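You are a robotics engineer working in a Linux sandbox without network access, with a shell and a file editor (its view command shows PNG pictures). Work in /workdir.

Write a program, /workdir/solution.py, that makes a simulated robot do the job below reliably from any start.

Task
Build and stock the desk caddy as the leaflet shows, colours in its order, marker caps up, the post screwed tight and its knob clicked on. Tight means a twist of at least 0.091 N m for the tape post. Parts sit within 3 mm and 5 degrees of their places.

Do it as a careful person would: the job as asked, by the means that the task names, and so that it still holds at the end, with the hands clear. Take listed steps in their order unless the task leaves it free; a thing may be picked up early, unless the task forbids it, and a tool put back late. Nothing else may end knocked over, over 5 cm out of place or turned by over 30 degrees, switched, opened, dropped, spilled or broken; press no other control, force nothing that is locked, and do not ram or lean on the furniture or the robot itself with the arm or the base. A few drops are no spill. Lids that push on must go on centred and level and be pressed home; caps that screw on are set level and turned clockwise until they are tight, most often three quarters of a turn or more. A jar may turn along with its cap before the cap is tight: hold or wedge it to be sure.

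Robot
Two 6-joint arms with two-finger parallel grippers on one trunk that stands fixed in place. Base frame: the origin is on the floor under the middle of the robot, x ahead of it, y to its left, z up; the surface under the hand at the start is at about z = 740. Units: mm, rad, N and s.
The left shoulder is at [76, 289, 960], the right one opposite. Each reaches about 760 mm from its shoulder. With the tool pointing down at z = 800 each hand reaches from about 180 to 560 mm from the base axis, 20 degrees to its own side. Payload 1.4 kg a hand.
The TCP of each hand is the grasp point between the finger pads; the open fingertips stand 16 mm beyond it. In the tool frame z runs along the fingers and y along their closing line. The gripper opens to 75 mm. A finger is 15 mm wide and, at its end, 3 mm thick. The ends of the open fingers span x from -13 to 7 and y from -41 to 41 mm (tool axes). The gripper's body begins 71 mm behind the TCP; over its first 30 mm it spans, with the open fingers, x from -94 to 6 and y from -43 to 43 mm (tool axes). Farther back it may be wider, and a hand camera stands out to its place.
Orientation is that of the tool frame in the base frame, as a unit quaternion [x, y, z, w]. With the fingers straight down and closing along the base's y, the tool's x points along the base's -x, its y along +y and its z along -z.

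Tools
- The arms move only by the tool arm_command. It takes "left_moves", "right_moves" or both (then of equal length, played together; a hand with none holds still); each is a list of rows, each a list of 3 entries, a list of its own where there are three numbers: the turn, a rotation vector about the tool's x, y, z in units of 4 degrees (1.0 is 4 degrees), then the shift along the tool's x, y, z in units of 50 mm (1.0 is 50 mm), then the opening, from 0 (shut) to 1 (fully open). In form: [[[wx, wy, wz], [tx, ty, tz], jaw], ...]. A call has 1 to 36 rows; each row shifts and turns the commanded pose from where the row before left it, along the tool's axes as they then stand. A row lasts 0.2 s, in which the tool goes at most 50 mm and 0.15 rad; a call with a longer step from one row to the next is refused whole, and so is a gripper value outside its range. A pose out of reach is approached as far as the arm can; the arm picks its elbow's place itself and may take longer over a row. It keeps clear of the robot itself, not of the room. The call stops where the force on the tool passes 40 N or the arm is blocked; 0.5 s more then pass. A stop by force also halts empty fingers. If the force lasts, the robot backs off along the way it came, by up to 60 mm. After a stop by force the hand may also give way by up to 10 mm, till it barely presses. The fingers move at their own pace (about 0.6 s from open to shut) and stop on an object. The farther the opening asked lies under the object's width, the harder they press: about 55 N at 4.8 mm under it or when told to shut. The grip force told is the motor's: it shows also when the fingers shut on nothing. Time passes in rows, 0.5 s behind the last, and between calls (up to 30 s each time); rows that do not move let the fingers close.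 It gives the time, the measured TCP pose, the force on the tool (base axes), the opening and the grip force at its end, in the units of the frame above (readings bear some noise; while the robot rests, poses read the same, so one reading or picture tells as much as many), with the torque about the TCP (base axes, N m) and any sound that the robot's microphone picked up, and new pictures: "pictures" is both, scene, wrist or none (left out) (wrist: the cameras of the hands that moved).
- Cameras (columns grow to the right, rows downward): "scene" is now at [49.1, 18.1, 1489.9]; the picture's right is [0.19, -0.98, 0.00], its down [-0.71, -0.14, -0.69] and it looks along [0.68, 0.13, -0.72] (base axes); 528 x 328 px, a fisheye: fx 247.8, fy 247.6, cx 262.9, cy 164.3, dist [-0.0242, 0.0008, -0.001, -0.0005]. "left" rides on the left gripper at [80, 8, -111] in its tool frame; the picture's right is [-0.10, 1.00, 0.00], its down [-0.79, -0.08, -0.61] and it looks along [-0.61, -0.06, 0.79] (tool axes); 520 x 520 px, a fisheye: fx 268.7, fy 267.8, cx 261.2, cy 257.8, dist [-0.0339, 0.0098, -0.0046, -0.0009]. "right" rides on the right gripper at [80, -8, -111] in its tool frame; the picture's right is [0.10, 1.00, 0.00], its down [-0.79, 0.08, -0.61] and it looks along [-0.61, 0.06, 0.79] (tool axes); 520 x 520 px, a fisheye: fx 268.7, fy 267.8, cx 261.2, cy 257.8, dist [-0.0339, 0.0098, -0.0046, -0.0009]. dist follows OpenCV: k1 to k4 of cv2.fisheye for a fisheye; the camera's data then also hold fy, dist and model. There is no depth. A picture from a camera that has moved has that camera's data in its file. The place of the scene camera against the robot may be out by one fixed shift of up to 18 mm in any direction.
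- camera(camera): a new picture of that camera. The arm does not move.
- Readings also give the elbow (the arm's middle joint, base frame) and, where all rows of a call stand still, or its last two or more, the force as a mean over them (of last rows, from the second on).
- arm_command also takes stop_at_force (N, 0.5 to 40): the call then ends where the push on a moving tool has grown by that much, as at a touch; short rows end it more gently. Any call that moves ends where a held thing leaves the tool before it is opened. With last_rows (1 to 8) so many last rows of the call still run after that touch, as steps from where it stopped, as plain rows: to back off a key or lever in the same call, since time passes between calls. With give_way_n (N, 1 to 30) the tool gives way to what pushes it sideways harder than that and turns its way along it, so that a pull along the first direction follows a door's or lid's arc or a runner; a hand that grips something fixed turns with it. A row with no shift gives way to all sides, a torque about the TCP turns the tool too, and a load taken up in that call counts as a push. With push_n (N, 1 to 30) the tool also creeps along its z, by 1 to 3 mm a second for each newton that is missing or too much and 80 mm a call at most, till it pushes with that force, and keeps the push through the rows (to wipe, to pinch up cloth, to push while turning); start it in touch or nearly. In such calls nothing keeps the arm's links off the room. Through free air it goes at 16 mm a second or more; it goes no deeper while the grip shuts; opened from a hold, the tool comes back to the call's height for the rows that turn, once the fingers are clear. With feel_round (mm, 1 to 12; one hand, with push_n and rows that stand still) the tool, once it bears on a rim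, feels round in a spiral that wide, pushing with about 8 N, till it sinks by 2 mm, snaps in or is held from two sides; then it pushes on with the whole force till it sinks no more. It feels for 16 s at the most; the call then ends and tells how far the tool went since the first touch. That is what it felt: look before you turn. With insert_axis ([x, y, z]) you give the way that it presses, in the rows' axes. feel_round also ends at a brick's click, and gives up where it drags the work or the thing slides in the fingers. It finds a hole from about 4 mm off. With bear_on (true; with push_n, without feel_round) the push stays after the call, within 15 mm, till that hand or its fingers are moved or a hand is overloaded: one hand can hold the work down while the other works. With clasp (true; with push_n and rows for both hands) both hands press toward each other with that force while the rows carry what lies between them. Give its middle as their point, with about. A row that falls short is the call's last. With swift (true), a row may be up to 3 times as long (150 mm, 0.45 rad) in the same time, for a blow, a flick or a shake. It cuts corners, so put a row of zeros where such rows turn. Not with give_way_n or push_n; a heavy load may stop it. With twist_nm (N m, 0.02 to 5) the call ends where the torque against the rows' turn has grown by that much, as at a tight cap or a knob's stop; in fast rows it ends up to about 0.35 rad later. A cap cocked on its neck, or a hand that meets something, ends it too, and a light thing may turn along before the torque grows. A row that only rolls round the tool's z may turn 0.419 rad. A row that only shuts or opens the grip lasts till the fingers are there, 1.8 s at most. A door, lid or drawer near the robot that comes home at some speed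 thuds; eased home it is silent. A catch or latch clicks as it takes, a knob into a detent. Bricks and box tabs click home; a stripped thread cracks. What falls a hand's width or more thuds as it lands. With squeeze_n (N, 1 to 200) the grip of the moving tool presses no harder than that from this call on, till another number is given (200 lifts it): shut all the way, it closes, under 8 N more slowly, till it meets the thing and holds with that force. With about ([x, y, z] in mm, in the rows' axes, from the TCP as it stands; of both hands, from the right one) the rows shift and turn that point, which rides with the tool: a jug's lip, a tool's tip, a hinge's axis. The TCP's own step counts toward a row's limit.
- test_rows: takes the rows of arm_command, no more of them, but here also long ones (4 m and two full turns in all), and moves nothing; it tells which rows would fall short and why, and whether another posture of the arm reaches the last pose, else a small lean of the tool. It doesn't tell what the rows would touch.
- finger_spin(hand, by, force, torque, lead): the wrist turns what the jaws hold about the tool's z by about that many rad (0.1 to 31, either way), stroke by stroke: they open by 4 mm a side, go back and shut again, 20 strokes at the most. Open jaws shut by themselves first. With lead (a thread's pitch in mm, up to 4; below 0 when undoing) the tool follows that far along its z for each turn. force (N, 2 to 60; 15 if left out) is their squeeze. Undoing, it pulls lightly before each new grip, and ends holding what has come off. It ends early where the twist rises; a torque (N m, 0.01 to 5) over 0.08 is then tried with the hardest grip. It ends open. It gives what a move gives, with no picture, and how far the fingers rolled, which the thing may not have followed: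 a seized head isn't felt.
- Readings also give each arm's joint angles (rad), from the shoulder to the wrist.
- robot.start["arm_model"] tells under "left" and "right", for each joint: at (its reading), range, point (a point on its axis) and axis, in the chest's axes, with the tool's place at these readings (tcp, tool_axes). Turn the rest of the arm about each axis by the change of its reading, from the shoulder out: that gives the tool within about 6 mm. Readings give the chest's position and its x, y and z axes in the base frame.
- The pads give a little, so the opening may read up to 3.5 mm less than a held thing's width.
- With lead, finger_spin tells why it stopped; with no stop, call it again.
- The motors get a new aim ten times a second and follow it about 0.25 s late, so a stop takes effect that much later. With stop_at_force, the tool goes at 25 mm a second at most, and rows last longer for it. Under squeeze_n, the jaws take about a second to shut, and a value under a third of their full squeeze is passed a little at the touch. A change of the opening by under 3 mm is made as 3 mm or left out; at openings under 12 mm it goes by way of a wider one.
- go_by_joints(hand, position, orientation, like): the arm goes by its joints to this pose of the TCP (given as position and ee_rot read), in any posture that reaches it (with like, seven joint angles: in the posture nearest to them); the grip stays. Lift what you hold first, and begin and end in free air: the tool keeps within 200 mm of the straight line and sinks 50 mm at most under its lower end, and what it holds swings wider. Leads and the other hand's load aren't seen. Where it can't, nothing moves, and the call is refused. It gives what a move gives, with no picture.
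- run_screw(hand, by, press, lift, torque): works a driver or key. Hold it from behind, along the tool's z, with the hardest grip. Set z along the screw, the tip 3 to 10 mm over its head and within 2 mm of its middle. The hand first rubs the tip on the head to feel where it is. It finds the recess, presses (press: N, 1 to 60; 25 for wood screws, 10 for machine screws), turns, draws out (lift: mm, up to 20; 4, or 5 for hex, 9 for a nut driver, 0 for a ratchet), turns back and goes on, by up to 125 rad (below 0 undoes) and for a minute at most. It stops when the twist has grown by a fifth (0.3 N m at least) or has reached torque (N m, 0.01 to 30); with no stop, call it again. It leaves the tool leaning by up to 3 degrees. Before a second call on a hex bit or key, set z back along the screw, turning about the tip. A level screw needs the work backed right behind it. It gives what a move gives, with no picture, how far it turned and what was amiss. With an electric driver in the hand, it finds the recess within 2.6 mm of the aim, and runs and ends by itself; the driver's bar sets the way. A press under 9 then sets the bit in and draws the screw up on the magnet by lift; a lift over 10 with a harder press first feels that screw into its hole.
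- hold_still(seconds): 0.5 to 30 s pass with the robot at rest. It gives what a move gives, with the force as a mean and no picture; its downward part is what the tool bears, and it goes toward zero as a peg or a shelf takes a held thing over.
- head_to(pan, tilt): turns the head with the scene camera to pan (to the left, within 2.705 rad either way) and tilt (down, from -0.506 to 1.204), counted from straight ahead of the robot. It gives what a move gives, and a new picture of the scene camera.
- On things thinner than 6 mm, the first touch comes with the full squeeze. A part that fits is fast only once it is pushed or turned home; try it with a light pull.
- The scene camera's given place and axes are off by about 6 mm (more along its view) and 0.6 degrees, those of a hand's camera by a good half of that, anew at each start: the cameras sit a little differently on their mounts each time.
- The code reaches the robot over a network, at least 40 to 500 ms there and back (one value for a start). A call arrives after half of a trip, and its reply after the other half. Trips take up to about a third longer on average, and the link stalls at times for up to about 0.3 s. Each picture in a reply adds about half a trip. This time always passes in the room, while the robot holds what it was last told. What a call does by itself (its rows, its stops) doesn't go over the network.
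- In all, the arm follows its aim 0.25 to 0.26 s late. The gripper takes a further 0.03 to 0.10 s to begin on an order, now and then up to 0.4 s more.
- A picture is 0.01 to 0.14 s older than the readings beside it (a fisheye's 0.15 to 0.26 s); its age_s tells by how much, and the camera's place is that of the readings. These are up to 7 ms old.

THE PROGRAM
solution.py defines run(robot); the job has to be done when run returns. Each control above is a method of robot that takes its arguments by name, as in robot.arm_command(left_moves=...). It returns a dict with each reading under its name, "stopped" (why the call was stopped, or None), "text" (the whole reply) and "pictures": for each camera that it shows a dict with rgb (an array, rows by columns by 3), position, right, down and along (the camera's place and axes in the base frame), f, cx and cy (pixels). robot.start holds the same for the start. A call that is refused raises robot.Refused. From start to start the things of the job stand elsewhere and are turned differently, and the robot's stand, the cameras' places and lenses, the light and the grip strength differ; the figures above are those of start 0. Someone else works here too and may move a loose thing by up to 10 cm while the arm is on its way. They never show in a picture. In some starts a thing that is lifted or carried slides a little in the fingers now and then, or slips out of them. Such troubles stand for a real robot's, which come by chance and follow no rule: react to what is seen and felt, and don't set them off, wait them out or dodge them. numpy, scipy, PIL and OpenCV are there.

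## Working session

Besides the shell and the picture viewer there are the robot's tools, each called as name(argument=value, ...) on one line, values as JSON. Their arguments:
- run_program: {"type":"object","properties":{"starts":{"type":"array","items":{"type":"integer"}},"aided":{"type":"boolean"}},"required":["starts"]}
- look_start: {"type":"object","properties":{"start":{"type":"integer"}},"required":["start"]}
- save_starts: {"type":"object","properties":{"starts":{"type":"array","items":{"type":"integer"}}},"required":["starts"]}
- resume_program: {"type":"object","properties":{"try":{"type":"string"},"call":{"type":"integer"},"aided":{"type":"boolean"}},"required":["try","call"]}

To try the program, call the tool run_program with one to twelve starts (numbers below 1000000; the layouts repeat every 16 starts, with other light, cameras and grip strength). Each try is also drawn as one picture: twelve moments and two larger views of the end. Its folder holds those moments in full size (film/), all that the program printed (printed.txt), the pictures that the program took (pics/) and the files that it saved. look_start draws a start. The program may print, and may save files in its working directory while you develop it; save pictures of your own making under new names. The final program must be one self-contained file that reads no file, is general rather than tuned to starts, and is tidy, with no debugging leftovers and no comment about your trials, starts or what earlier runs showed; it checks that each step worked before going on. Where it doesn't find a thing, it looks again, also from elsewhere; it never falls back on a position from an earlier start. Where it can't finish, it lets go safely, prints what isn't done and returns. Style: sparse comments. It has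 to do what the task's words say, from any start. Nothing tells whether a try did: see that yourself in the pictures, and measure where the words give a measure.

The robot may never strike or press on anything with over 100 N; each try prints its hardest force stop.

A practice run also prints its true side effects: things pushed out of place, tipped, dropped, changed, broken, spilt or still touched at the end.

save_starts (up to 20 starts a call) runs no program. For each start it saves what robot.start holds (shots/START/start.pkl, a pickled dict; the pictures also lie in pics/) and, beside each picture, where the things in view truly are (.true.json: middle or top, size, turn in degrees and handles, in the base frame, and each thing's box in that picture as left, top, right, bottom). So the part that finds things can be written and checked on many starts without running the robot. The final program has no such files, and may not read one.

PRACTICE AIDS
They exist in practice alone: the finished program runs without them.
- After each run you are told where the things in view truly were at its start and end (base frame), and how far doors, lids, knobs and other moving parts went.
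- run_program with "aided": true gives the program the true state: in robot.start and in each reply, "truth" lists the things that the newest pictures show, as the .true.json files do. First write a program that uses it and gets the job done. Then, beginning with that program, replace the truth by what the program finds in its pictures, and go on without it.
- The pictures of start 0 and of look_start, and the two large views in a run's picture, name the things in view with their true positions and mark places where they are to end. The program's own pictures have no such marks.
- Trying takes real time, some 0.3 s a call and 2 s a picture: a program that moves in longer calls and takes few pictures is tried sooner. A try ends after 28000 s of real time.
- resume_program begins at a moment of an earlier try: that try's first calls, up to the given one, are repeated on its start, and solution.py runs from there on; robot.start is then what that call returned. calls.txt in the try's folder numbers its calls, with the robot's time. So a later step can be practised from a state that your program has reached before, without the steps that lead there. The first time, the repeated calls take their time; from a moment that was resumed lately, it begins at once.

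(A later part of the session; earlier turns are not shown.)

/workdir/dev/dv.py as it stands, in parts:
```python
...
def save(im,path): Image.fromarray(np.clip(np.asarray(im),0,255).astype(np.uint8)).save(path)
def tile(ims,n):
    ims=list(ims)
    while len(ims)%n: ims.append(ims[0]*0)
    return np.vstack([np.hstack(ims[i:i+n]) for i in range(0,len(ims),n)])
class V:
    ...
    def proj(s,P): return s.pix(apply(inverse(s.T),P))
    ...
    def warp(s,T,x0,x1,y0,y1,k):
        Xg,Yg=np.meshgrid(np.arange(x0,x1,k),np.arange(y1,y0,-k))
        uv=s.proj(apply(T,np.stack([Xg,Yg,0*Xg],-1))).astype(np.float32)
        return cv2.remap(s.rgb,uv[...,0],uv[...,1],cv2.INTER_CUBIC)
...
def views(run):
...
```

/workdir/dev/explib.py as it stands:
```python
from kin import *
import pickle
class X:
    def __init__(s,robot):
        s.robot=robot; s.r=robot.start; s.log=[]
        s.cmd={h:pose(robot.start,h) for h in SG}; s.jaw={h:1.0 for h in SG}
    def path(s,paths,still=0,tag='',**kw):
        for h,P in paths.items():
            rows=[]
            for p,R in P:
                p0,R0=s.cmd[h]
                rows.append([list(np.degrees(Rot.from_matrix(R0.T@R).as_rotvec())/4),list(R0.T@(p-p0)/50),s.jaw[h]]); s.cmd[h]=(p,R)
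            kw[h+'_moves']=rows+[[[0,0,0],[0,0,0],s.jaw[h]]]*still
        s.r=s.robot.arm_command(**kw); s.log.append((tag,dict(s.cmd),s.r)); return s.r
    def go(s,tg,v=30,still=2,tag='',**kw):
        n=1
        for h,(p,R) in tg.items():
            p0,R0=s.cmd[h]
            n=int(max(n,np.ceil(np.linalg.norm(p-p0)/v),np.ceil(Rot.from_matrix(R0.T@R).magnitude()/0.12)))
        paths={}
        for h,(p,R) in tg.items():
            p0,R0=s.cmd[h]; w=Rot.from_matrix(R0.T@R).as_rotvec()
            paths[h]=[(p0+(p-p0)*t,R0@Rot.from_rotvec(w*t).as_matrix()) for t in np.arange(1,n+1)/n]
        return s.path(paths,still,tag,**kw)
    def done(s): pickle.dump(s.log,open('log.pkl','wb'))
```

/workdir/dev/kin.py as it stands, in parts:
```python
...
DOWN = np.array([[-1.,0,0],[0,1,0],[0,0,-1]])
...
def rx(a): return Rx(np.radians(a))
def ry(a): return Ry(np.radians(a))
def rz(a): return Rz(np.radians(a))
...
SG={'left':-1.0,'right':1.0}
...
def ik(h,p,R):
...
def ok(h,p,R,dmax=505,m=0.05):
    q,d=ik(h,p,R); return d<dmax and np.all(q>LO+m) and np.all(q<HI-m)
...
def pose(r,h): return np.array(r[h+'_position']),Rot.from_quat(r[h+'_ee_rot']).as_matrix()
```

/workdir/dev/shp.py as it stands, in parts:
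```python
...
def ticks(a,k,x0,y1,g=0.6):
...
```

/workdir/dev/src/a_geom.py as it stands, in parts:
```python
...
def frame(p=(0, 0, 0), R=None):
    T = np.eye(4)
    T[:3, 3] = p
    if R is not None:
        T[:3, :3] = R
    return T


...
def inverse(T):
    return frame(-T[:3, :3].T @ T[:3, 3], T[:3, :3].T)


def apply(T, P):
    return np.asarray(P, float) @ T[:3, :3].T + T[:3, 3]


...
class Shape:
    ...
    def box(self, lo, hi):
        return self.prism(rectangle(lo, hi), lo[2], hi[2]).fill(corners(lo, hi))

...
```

```bash
cd /workdir; cat runs/009_start0/out.txt | cut -c1-400; python -c "
import sys; sys.path.insert(0,'dev')
from dv import *
vs,T=views('009_start0')
print([(v.tag,v.hand) for v in vs])
save(tile([np.rot90(v.rgb,2) for v in vs if v.tag=='grip' and v.hand=='right'],4),'tmp/a.png')
"
```

```text
dict_keys(['stopped', 'text', 'every row is in reach', 'truth', 'pictures']) every row is in reach
left hand would fall short: row 1 (row 1: joint 4 at its end (1 is at the shoulder); short by 942.0 mm and 0.0 rad; no clear posture reaches the last pose from here)
home p [327.4 107.6 928. ] lag [2.6 2.4 2. ] F [3.9, -3.3, 0.9] T [0.01, 0.05, 0.05] w 75.0 None 1.9
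clock: 1.9
left_position: [327.4, 107.6, 928.0]
left_ee_rot: [0.0, 1.0, -0.001, -0.006]
left_force: [3.9, -3.3, 0.9]
left_mean force: [4.78, -4.31, 1.24]
left_wrist_torque: [0.01, 0.05, 0.05]
left_gripper_width: 75.0
left_grip_force: 0.0
left_joint angles: [0.55, 0.384, 0.0, 1.573, 1.194, 1.564, 0.55]
left_elbow: [161.0, 238.1, 1204.9]
right_position: [301.3, -247.4, 950.8]
right_ee_rot: [0.003, 1.0, 0.0, -0.002]
right_force: [2.6, 2.1, 2.2]
right_mean force: [2.93, 1.26, 2.01]
right_wrist_torque: [0.02, 0.04, -0.04]
right_gripper_width: 75.0
right_grip_force: 0.1
right_joint angles: [0.182, 0.079, 0.0, 1.859, 1.208, 1.571, 0.187]
right_elbow: [100.2, -293.1, 1223.1]
left joints allow a turn about the tool's z of: [2.793, -1.396]
right joints allow a turn about the tool's z of: [1.92, -2.269]
chest position: [0.0, 0.1, 960.1]
chest axes: [[1.0, 0.0, 0.0], [0.0, 1.0, 0.0], [0.0, 0.0, 1.0]]
head pan, tilt: [0.188, 0.808]
gbj p [327.6 108.1 927.9] lag [2.4 1.9 2.1] F [1.7, -1.2, 0.6] T [-0.01, 0.03, 0.05] w 75.0 None 2.7
gbj p [336.7 108.3 932. ] lag [ 3.3  1.7 -2. ] F [-8.0, 3.2, -3.0] T [-0.04, -0.02, 0.04] w 75.0 None 3.6
gbj p [330.  110.2 917.4] lag [ 0.  -0.2  2.6] F [5.9, -2.6, 0.6] T [-0.02, 0.01, -0.03] w 75.0 None 4.5
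gbj p [328.3 111.3 923.8] lag [ 1.7 -1.3  6.2] F [-1.4, 1.4, -3.2] T [-0.06, 0.0, -0.08] w 75.0 None 5.3
clock: 5.3
left_position: [328.3, 111.3, 923.8]
left_ee_rot: [0.002, 1.0, 0.001, -0.009]
left_force: [-1.4, 1.4, -3.2]
left_wrist_torque: [-0.06, 0.0, -0.08]
left_gripper_width: 75.0
left_grip_force: 0.1
left_joint angles: [0.541, 0.389, 0.0, 1.585, 1.185, 1.564, 0.538]
left_elbow: [162.9, 238.0, 1204.0]
right_position: [301.2, -247.5, 950.7]
right_ee_rot: [0.003, 1.0, -0.001, -0.003]
right_force: [1.7, 0.7, 1.2]
right_wrist_torque: [0.01, 0.03, -0.03]
right_gripper_width: 75.0
right_grip_force: 0.0
right_joint angles: [0.182, 0.079, 0.0, 1.861, 1.208, 1.571, 0.187]
right_elbow: [100.2, -293.1, 1223.1]
chest position: [0.0, 0.1, 960.1]
chest axes: [[1.0, 0.0, 0.0], [0.0, 1.0, 0.0], [0.0, 0.0, 1.0]]
head pan, tilt: [0.188, 0.808]
[ 338.95300439  -33.12264548 1076.13641102] True
[ 302.31071424   11.05870913 1085.47474396] True
[ 338.95300439  -33.12264548 1076.13641102] True
[ 302.31071424   11.05870913 1085.47474396] True
[ 338.95300439  -33.12264548 1076.13641102] True
[ 302.31071424   11.05870913 1085.47474396] True
above p [302.3 280.2 788.4] lag [-2.3 -0.2 -3.4] F [-1.3, -1.1, 1.7] T [0.06, 0.03, 0.01] w 0.0 None 85.9
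down p [302.6 279.9 783.6] lag [-2.6  0.1 -3.6] F [0.2, -0.1, 2.3] T [0.05, 0.01, 0.02] w 0.0 None 87.5
down p [301.9 279.9 778.4] lag [-1.9  0.1 -3.4] F [0.5, -0.6, 2.5] T [0.07, 0.02, 0.03] w 0.0 None 89.2
down p [302.6 279.7 773.7] lag [-2.6  0.3 -3.7] F [-0.4, -0.3, 3.0] T [0.06, 0.04, 0.01] w 0.0 None 90.8
down p [302.3 279.6 767.8] lag [-2.3  0.4 -2.8] F [-0.5, -0.6, 3.0] T [0.04, 0.06, 0.02] w 0.0 None 92.5
down p [301.8 280.1 762.7] lag [-1.8 -0.1 -2.7] F [-0.5, -0.4, 1.4] T [0.05, 0.03, 0.03] w 0.0 None 94.1
down p [302.4 279.8 757.4] lag [-2.4  0.2 -2.4] F [-0.1, -0.5, 2.4] T [0.05, 0.07, 0.0] w 0.0 None 95.7
down p [302.8 279.9 754.5] lag [-2.8  0.1 -4.5] F [0.6, -0.3, 4.2] T [0.08, -0.07, -0.01] w 0.0 None 97.4
down p [303.1 279.7 753.9] lag [-3.1  0.3 -8.9] F [-0.6, -0.2, 8.1] T [0.03, -0.03, 0.03] w 0.0 None 99.0
down p [303.1 279.9 753.4] lag [ -3.1   0.1 -13.4] F [-1.9, -0.3, 13.1] T [0.05, -0.08, 0.03] w 0.0 None 100.7
down p [303.  279.7 752.6] lag [ -3.    0.3 -17.6] F [-4.5, 0.2, 17.7] T [0.08, -0.04, 0.05] w 0.0 None 102.3
down p [303.  279.7 752.2] lag [ -3.    0.3 -22.2] F [-2.9, -0.2, 22.7] T [0.11, 0.0, 0.04] w 0.0 None 103.9
down p [303.1 279.4 751.5] lag [ -3.1   0.6 -26.5] F [-2.6, -0.5, 27.1] T [0.15, -0.03, 0.02] w 0.0 None 105.6
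clock: 105.6
left_position: [303.1, 279.4, 751.5]
left_ee_rot: [-0.002, 1.0, 0.004, 0.0]
left_force: [-2.6, -0.5, 27.1]
left_mean force: [-3.03, -0.35, 27.49]
left_wrist_torque: [0.15, -0.03, 0.02]
left_gripper_width: 0.0
left_grip_force: 36.9
left_joint angles: [0.075, 0.469, 0.0, 2.281, 0.393, 1.58, 0.079]
left_elbow: [198.9, 289.9, 1195.1]
right_position: [299.8, -329.4, 949.7]
right_ee_rot: [0.003, 1.0, 0.002, 0.005]
right_force: [-2.0, 1.7, -0.7]
right_mean force: [-1.29, 0.55, -0.32]
right_wrist_torque: [0.03, -0.02, -0.06]
right_gripper_width: 75.0
right_grip_force: 0.0
right_joint angles: [-0.106, 0.049, 0.0, 1.895, 1.187, 1.567, -0.101]
right_elbow: [92.9, -303.0, 1224.1]
left joints allow a turn about the tool's z of: [2.269, -2.094]
chest position: [-0.2, -0.1, 960.1]
chest axes: [[1.0, 0.0, 0.0003], [0.0, 1.0, 0.0003], [-0.0003, -0.0003, 1.0]]
head pan, tilt: [0.188, 0.808]
stay p [303.1 279.4 751.5] lag [ -3.1   0.6 -26.5] F [-2.3, 0.6, 26.6] T [0.1, 0.01, 0.02] w 0.0 None 107.2
up p [303.2 279.4 752. ] lag [ -3.2   0.6 -22. ] F [-2.4, -0.5, 22.7] T [0.11, 0.02, 0.06] w 0.0 None 108.8
up p [303.2 279.7 752.7] lag [ -3.2   0.3 -17.7] F [0.3, -1.0, 17.2] T [0.1, 0.06, -0.01] w 0.0 None 110.5
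up p [303.4 279.7 753.1] lag [ -3.4   0.3 -13.1] F [1.8, -0.8, 13.6] T [0.11, 0.13, -0.01] w 0.0 None 112.1
up p [303.4 279.7 753.6] lag [-3.4  0.3 -8.6] F [3.0, -0.9, 8.8] T [0.09, 0.09, -0.01] w 0.0 None 113.8
up p [303.3 279.7 754.5] lag [-3.3  0.3 -4.5] F [4.4, 0.6, 4.0] T [0.02, 0.11, -0.04] w 0.0 None 115.4
up p [302.6 279.7 755.1] lag [-2.6  0.3 -0.1] F [4.3, 0.0, 0.4] T [0.08, 0.05, -0.02] w 0.0 None 117.1
up p [301.  280.3 756.8] lag [-1.  -0.3  3.2] F [4.0, -0.7, -2.1] T [0.06, -0.02, 0.02] w 0.0 None 118.7
up p [299.7 280.  761.8] lag [0.3 0.  3.2] F [2.6, -0.9, -1.8] T [0.09, -0.04, 0.01] w 0.0 None 120.3
up p [298.2 280.4 766.2] lag [ 1.8 -0.4  3.8] F [1.6, -0.7, -2.6] T [0.05, -0.02, 0.06] w 0.0 None 122.0
up p [296.7 280.7 771.2] lag [ 3.3 -0.7  3.8] F [0.5, -1.5, -2.5] T [0.05, -0.04, 0.02] w 0.0 None 123.6
up p [295.4 280.7 776.2] lag [ 4.6 -0.7  3.8] F [-0.4, -0.2, -2.6] T [0.06, -0.06, 0.0] w 0.0 None 125.3
up p [294.7 280.8 780.3] lag [ 5.3 -0.8  4.7] F [-0.8, -0.2, -2.1] T [0.05, -0.05, 0.03] w 0.0 None 126.9
gbj p [300.5 280.3 777.2] lag [-0.5 -0.3 -2.2] F [-3.1, -0.4, 1.9] T [0.05, 0.03, -0.01] w 0.0 None 127.8
press 10 p [303.7 279.9 754. ] lag [-3.7  0.1 -8. ] F [-1.8, -0.9, 7.6] T [0.11, -0.05, -0.02] w 0.0 None 130.0
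hold p [303.7 279.9 754. ] lag [-3.7  0.1 -8. ] F [-0.4, -0.1, 6.8] T [0.11, -0.04, -0.01] w 0.0 None 131.6
lift p [295.  280.9 785.4] lag [ 5.  -0.9  4.6] F [-0.3, 0.4, -3.1] T [0.06, -0.07, -0.02] w 0.0 None 134.3
gbj p [302.8 280.5 777.6] lag [-2.8 -0.5 -2.6] F [-0.9, -1.4, 1.9] T [0.03, 0.03, 0.01] w 0.0 None 135.1
press 20 p [303.3 280.3 752.8] lag [ -3.3  -0.3 -16.8] F [-4.5, -1.3, 17.5] T [0.14, -0.04, 0.03] w 0.0 None 137.6
hold p [303.3 280.3 752.8] lag [ -3.3  -0.3 -16.8] F [-4.2, 0.2, 16.5] T [0.11, -0.02, 0.03] w 0.0 None 139.2
lift p [294.7 281.2 785.2] lag [ 5.3 -1.2  4.8] F [-0.9, -0.1, -2.7] T [0.06, -0.02, 0.05] w 0.0 None 142.0
gbj p [302.  280.5 777. ] lag [-2.  -0.5 -2. ] F [-3.1, -1.3, 2.6] T [0.07, 0.03, 0.02] w 0.0 None 142.9
press 40 p [302.6 279.8 748.9] lag [ -2.6   0.2 -32.9] F [-1.6, 0.2, 32.9] T [0.08, -0.03, 0.01] w 0.0 None 146.0
hold p [302.7 279.8 749. ] lag [ -2.7   0.2 -33. ] F [-1.7, -0.4, 32.3] T [0.11, -0.01, 0.01] w 0.0 None 147.6
lift p [296.  280.9 785.4] lag [ 4.  -0.9  4.6] F [0.5, -0.7, -3.1] T [0.02, -0.06, 0.01] w 0.0 None 151.0
gbj p [304.3 280.2 779. ] lag [-4.3 -0.2 -4. ] F [-0.6, 0.3, 2.2] T [0.07, 0.04, 0.0] w 0.0 None 151.9
saf p [302.8 280.3 755. ] lag [ -2.8  -0.3 -35. ] F [0.6, -0.6, 0.6] T [0.0, 0.01, 0.04] w 0.0 stopped in row 11 (left hand): the force on the tool changed by as much as was asked; the commanded pose now lies on the row's line, as far along as the tool got 154.7
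clock: 154.7
left_position: [302.8, 280.3, 755.0]
left_ee_rot: [-0.003, 1.0, 0.002, 0.005]
left_force: [0.6, -0.6, 0.6]
left_wrist_torque: [0.0, 0.01, 0.04]
left_gripper_width: 0.0
left_grip_force: 37.1
left_joint angles: [0.072, 0.449, 0.0, 2.293, 0.391, 1.578, 0.077]
left_elbow: [194.0, 289.9, 1198.0]
right_position: [300.3, -329.6, 949.7]
right_ee_rot: [0.003, 1.0, 0.002, 0.005]
right_force: [0.7, 0.7, 0.1]
right_wrist_torque: [-0.01, 0.0, -0.02]
right_gripper_width: 75.0
right_grip_force: 0.1
right_joint angles: [-0.106, 0.049, 0.0, 1.894, 1.189, 1.567, -0.101]
right_elbow: [93.0, -304.1, 1224.0]
left joints allow a turn about the tool's z of: [2.269, -2.094]
chest position: [0.0, 0.1, 960.1]
chest axes: [[1.0, 0.0, 0.0], [0.0, 1.0, 0.0], [0.0, 0.0, 1.0]]
head pan, tilt: [0.188, 0.808]
stopped in row 11 (left hand): the force on the tool changed by as much as was asked; the commanded pose now lies on the row's line, as far along as the tool got
lift p [296.8 280.9 759.4] lag [ 6.  -0.6  5.6] F [-1.0, -0.6, -3.3] T [0.03, -0.05, 0.01] w 0.0 None 156.4
push p [303.5 280.1 753.6] lag [-0.7  0.2 11.4] F [-4.5, 0.3, 12.8] T [0.03, -0.02, 0.03] w 0.0 None 160.0
clock: 160.0
left_position: [303.5, 280.1, 753.6]
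left_ee_rot: [-0.002, 1.0, 0.003, 0.003]
left_force: [-4.5, 0.3, 12.8]
left_mean force: [-3.7, 0.12, 9.93]
left_wrist_torque: [0.03, -0.02, 0.03]
left_gripper_width: 0.0
left_grip_force: 37.1
left_joint angles: [0.072, 0.459, 0.0, 2.285, 0.393, 1.576, 0.077]
left_elbow: [196.9, 290.0, 1197.1]
right_position: [300.2, -329.6, 949.7]
right_ee_rot: [0.003, 1.0, 0.002, 0.005]
right_force: [-0.4, -0.2, -0.7]
right_mean force: [-0.13, 0.08, -0.18]
right_wrist_torque: [0.02, 0.02, 0.01]
right_gripper_width: 75.0
right_grip_force: 0.1
right_joint angles: [-0.106, 0.051, 0.0, 1.894, 1.189, 1.567, -0.101]
right_elbow: [93.0, -304.1, 1224.0]
left joints allow a turn about the tool's z of: [2.269, -2.094]
chest position: [-0.1, 0.0, 960.1]
chest axes: [[1.0, 0.0, 0.0001], [0.0, 1.0, 0.0001], [-0.0001, -0.0001, 1.0]]
head pan, tilt: [0.188, 0.808]
lift p [295.9 281.1 766.7] lag [ 7.6 -1.  16.9] F [-0.6, -0.5, -3.6] T [0.02, 0.01, 0.02] w 0.0 None 161.8
side p [409.1 139.8 771.2] lag [-4.1  0.2 -9.2] F [-5.2, 2.7, 7.8] T [-0.09, 0.0, -0.04] w 0.0 None 172.2
pushed p [405.8  41.4 758.4] lag [ -0.8 -16.4   3.6] F [-4.6, 7.2, 3.8] T [0.08, -0.05, -0.01] w 0.0 None 176.2
[('grip', 'right'), ('grip', 'left'), ('grip', 'right'), ('grip', 'left'), ('grip', 'right'), ('grip', 'left'), ('grip', 'right'), ('grip', 'left'), ('grip', 'right'), ('grip', 'left'), ('grip', 'right'), ('grip', 'left'), ('grip', 'right'), ('grip', 'left'), ('grip', 'right'), ('grip', 'left'), ('grip', 'right'), ('grip', 'left'), ('grip', 'right'), ('grip', 'left'), ('grip', 'right'), ('grip', 'left'), ('grip', 'right'), ('grip', 'left'), ('own', 'left'), ('own', 'left'), ('own', 'left'), ('own', 'left'), ('own', 'left'), ('own', 'left')]
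```

View /workdir/tmp/a.png

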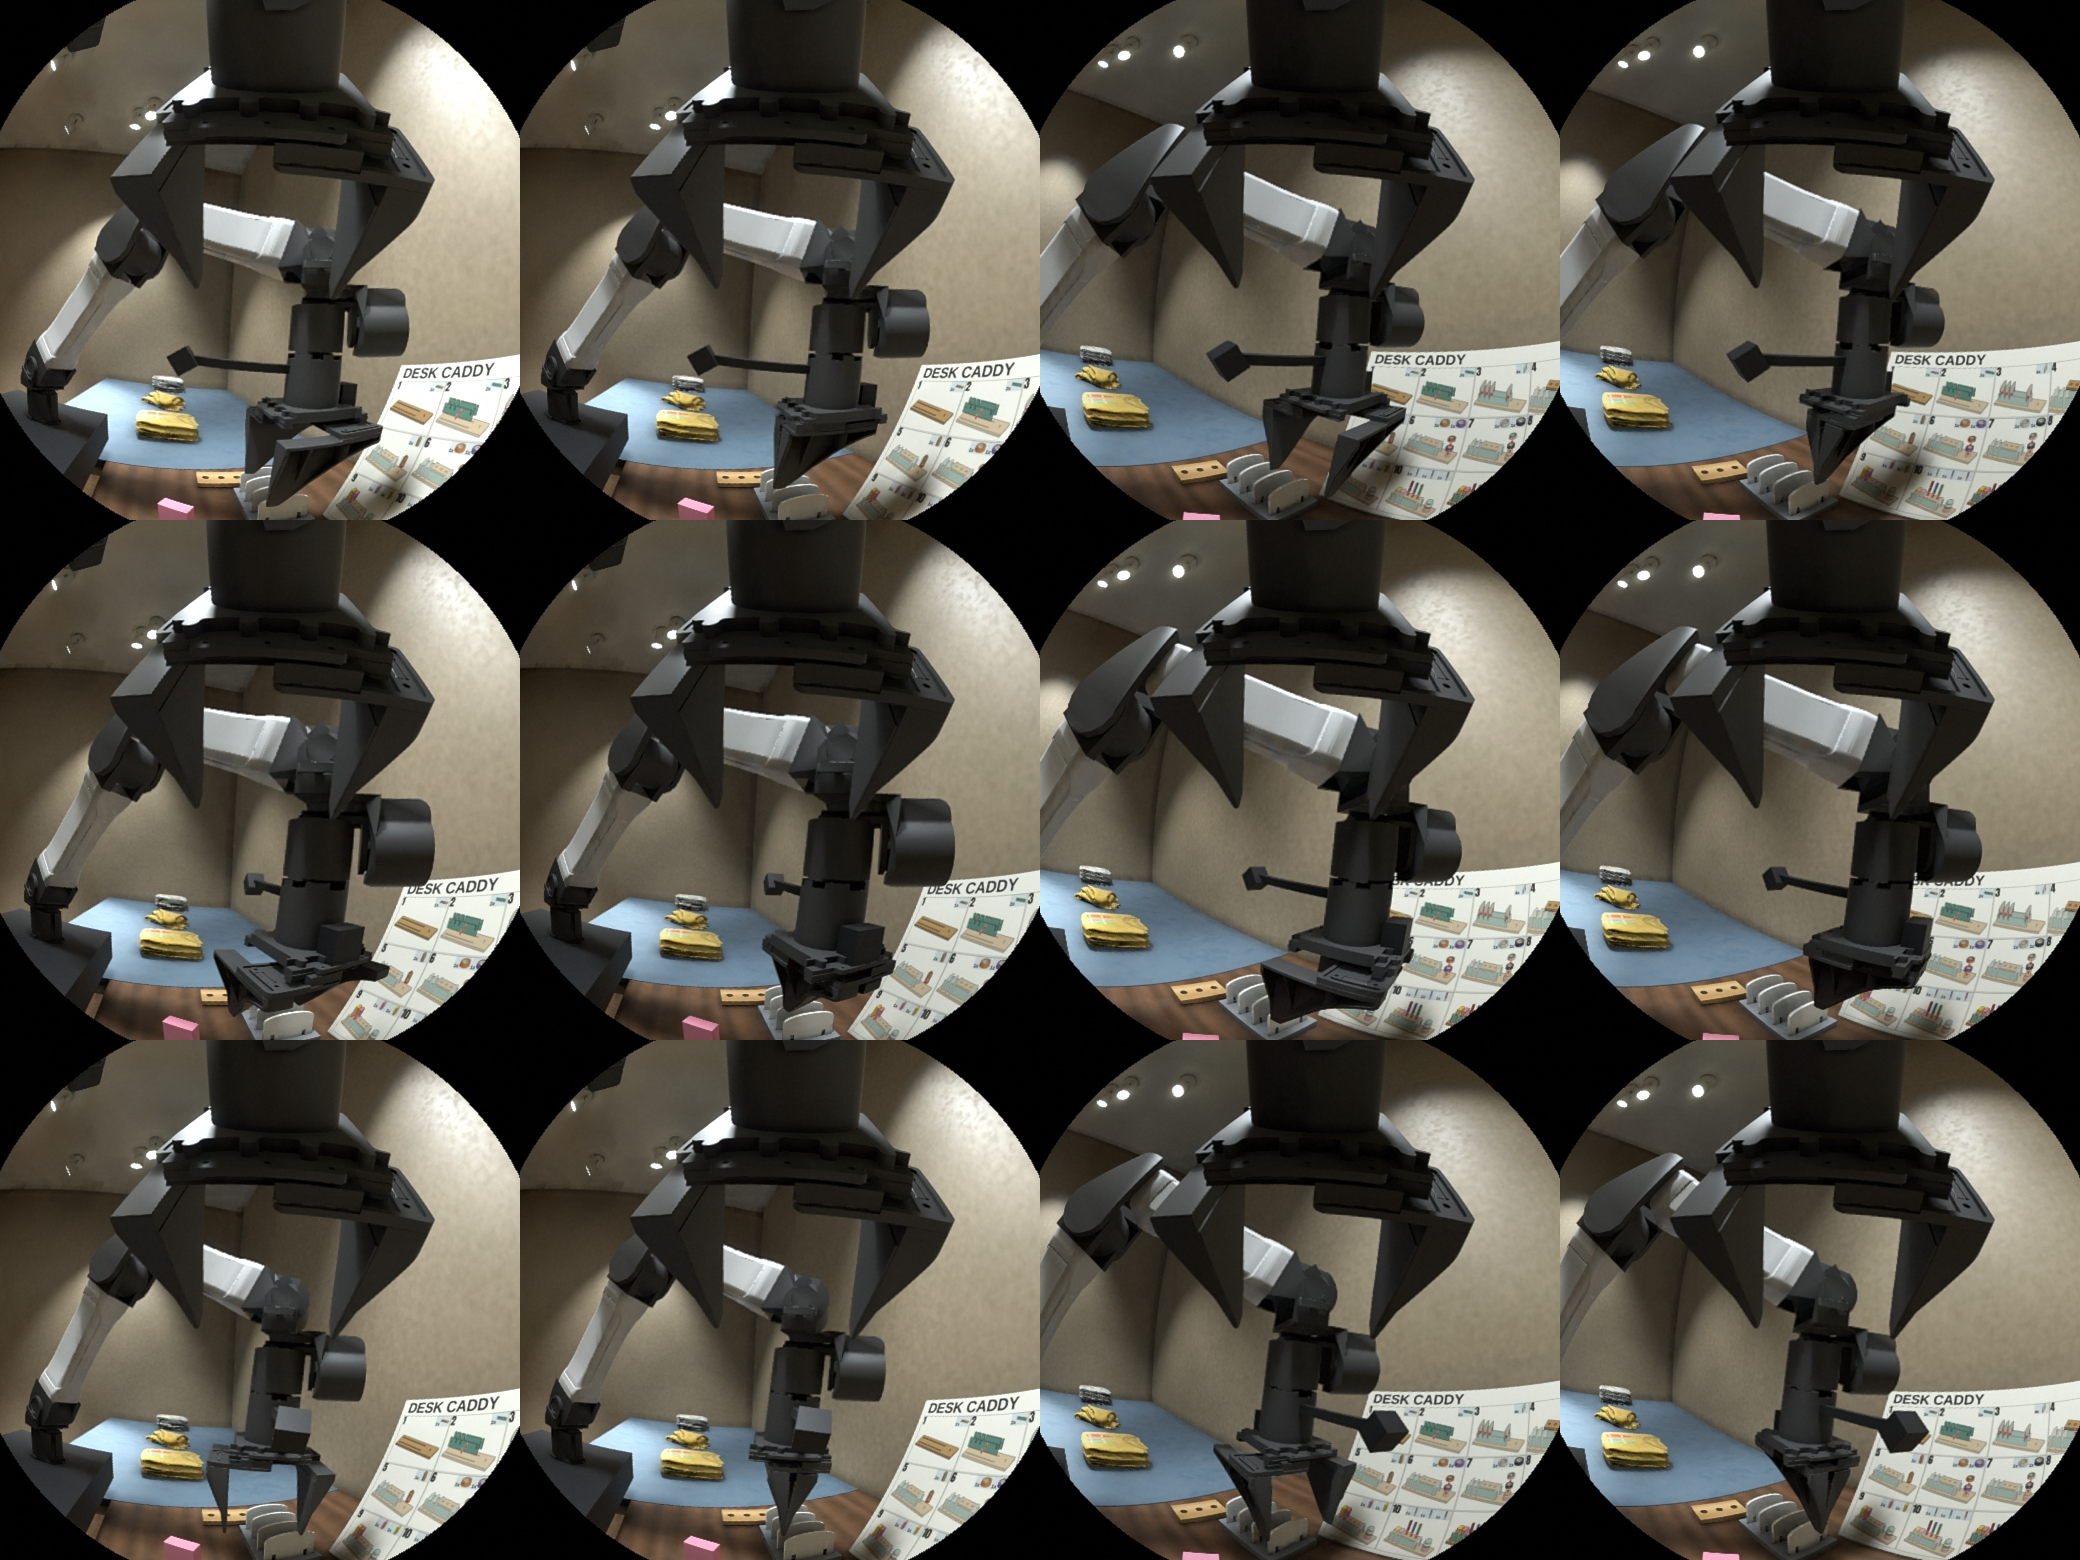

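```bash
cd /workdir
python -c "
import sys; sys.path.insert(0,'dev')
from dv import *
vs,T=views('009_start0')
own=[v for v in vs if v.tag=='own']
print([v.reply['left_gripper_width'] for v in own])
def z(v,box,k=3,g=0.5):
    a=(255*(v.rgb/255.)**g).astype(np.uint8)[box[1]:box[3],box[0]:box[2]]
    a=cv2.resize(a,None,fx=k,fy=k,interpolation=cv2.INTER_CUBIC)
    for x in range(0,520,20):
        if box[0]<=x<box[2]: cv2.putText(a,str(x),(int((x-box[0]+.5)*k)-10,22),0,0.35,(255,0,0)); a[:10,int((x-box[0]+.5)*k)]=(255,0,0)
        if box[1]<=x<box[3]: cv2.putText(a,str(x),(12,int((x-box[1]+.5)*k)+3),0,0.35,(255,0,0)); a[int((x-box[1]+.5)*k),:10]=(255,0,0)
    return a
save(tile([z(own[i],(70,195,450,480),2.5) for i in (0,2,4,5)],2),'tmp/a.png')
"
```

```text
[0.0, 8.0, 15.0, 26.0, 45.0, 75.0]
```

View /workdir/tmp/a.png

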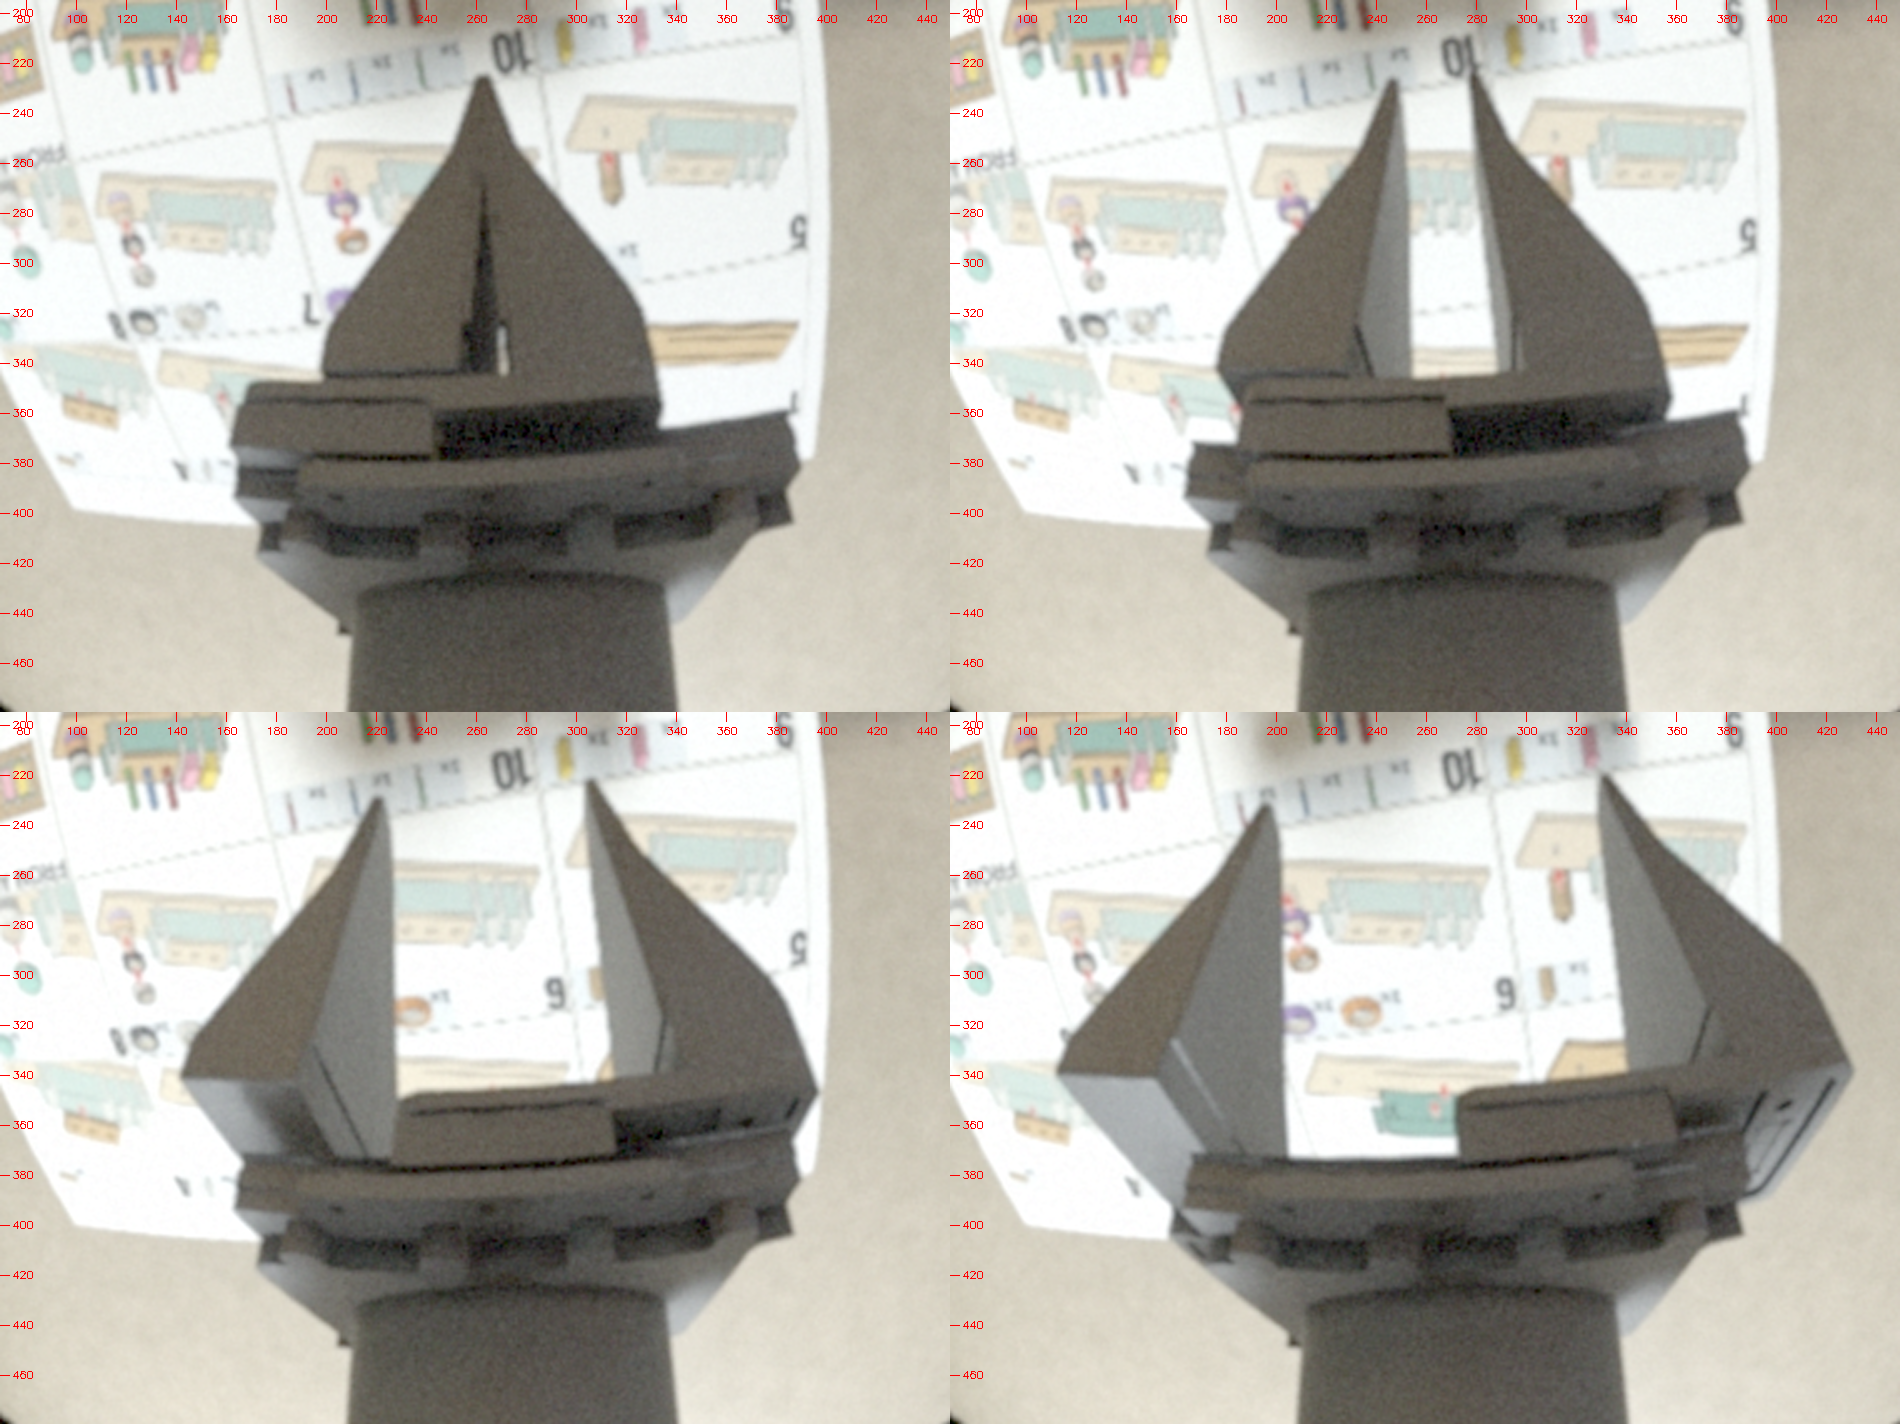

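```bash
cd /workdir/dev; cat > f1.py <<'E'
from dv import *
import kin
vs,T=views('009_start0')
own=[v for v in vs if v.tag=='own']; v=own[0]
M=inverse(frame(*kin.pose(v.reply,'left')))@v.T0; print(M); v.T=M
pts={'Ltip':(-1,[(196.5,231),(221.3,228.7),(247,226.3)]),'Lin':(-1,[(158.5,326),(195.3,326.7),(232,324.3)]),'Lbase':(-1,[(112.5,340),(142.5,340.3),(176,342.7)]),
'Rtip':(1,[(331.3,219.5),(306,222),(279.3,224.7)]),'Rin':(1,[(372.5,312),(334,316),(296,322.7)]),'Rknee':(1,[(411.7,298),(381,302),(345.7,310.7)]),'Rbase':(1,[(431,338.6),(396.5,346.7),(358,354)])}
for k,(s,uv) in pts.items():
    r=optimize.least_squares(lambda p:np.concatenate([v.proj(p+s*w/2*Y)-u for w,u in zip((75,45,15),uv)]),[0,0,0.])
    print(k,r.x,r.fun)
g=[v for v in vs if v.tag=='grip' and v.hand=='right']
ims=[]
for v in g[0:2]+g[4:6]+g[8:10]:
    TL=frame(*kin.pose(v.reply,'left')); e=apply(inverse(TL),v.T[:3,3]); print(e)
    if abs(e[1])>abs(e[0]): a=v.warp(TL@frame((0,0,0),np.array([-X,-Z,-Y]).T),-110,130,-40,260,0.5)
    else: a=v.warp(TL@frame((0,0,0),np.array([-Y,-Z,X]).T),-110,130,-40,260,0.5)
    import shp
    ims.append(shp.ticks(a,0.5,-110,260,0.45))
save(tile(ims,3),'../tmp/a.png')
E
python f1.py
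```

```text
[[  -0.1    -0.79   -0.61   81.18]
 [   1.     -0.08   -0.06    6.45]
 [   0.     -0.61    0.79 -110.56]
 [   0.      0.      0.      1.  ]]
Ltip [ 3.79 -1.67 20.66] [ 0.03  0.09 -0.05 -0.07  0.02 -0.02]
Lin [  4.02  -4.12 -49.46] [ 0.67  0.04 -1.2  -0.72  0.58  0.66]
Lbase [  2.66 -25.61 -56.32] [ 0.22 -0.61 -0.34  0.93  0.14 -0.34]
Rtip [ 4.08  1.73 19.91] [ 0.18  0.86 -0.25 -0.02  0.06 -0.83]
Rin [  2.83   4.07 -48.38] [-0.4   0.68  1.03  1.16 -0.58 -1.81]
Rknee [  2.61  24.17 -44.2 ] [ 0.47  1.19 -0.28  1.68 -0.07 -2.75]
Rbase [  2.61  24.14 -65.34] [-0.03  0.76  0.36 -0.03 -0.26 -0.67]
[  78.73 -233.59 -136.88]
[  78.96 -233.45 -137.73]
[-212.85 -124.53 -144.3 ]
[-212.31 -124.61 -144.12]
[ 240.85   40.56 -142.61]
[ 240.82   41.12 -142.6 ]
```

View /workdir/tmp/a.png

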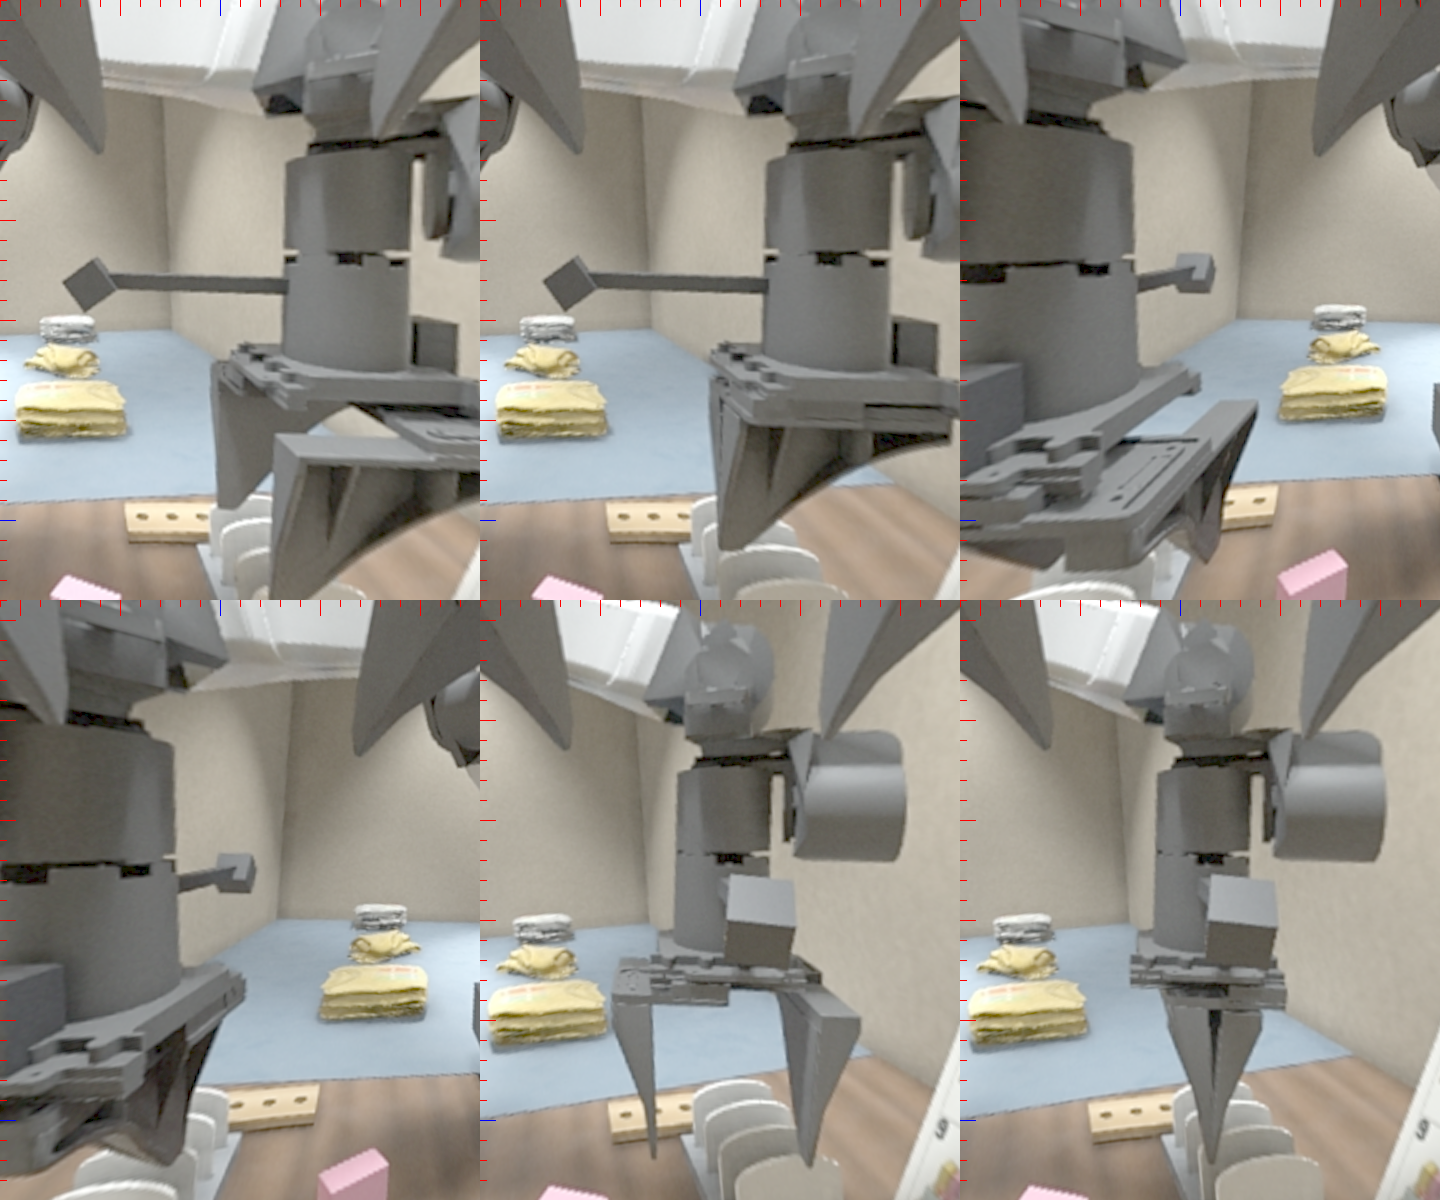

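```bash
cd /workdir; cat > solution.py <<'E'
import sys; sys.path.insert(0,'/workdir/dev')
from explib import *
def run(robot):
    x=X(robot)
    try:
        x.go({h:(np.array([190,-500*SG[h],1010.]),rz(-50*SG[h])@DOWN) for h in SG},v=45)
        r=robot.head_to(pan=0,tilt=1.05); x.log.append(('scene',dict(x.cmd),r))
        for p,yaw,lean,roll in (((340,430,960),10,0,0),((470,400,960),-15,22,10),((440,170,990),15,20,-10),((330,170,950),-35,0,0)):
            tg={h:(np.array(p,float)*[1,-SG[h],1],rz(-yaw*SG[h])@ry(-lean)@rx(roll*SG[h])@DOWN) for h in SG}
            assert all(ok(h,*tg[h]) for h in SG)
            x.go(tg,v=40,still=2,tag='survey',pictures='wrist')
    finally: x.log.append(('start',None,robot.start)); x.done()
E
python -c "
import sys; sys.path.insert(0,'/workdir/dev')
from kin import *
for p,yaw,lean,roll in (((190,500,1010),50,0,0),((340,430,960),10,0,0),((470,400,960),-15,22,10),((440,170,990),15,20,-10),((330,170,950),-35,0,0)):
  for h in SG: print(ik(h,np.array(p,float)*[1,-SG[h],1],rz(-yaw*SG[h])@ry(-lean)@rx(roll*SG[h])@DOWN))
"
```

```text
(array([-0.97548701,  0.04328239,  1.66224368,  1.43606658,  1.57079633,
       -0.10282238]), np.float64(391.2230564733756))
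(array([-0.97548701,  0.04328239,  1.66224368,  1.43606658,  1.57079633,
       -0.10282238]), np.float64(391.2230564733756))
(array([-0.40245891,  0.30560496,  1.55084107,  1.28514663,  1.57079633,
       -0.22792598]), np.float64(409.36039518203495))
(array([-0.40245891,  0.30560496,  1.55084107,  1.28514663,  1.57079633,
       -0.22792598]), np.float64(409.36039518203495))
(array([-0.32327455,  0.51762484,  1.24970221,  1.14648934,  1.21482268,
       -0.57793576]), np.float64(451.89436015522))
(array([-0.32327455,  0.51762484,  1.24970221,  1.14648934,  1.21482268,
       -0.57793576]), np.float64(451.89436015522))
(array([0.40873585, 0.49499353, 1.15831349, 1.32129128, 1.9234142 ,
       0.67156738]), np.float64(462.82010490762747))
(array([0.40873585, 0.49499353, 1.15831349, 1.32129128, 1.9234142 ,
       0.67156738]), np.float64(462.82010490762747))
(array([ 0.46942352,  0.27637254,  1.62861854,  1.23660157,  1.57079633,
       -0.14144172]), np.float64(396.8278487263034))
(array([ 0.46942352,  0.27637254,  1.62861854,  1.23660157,  1.57079633,
       -0.14144172]), np.float64(396.8278487263034))
```

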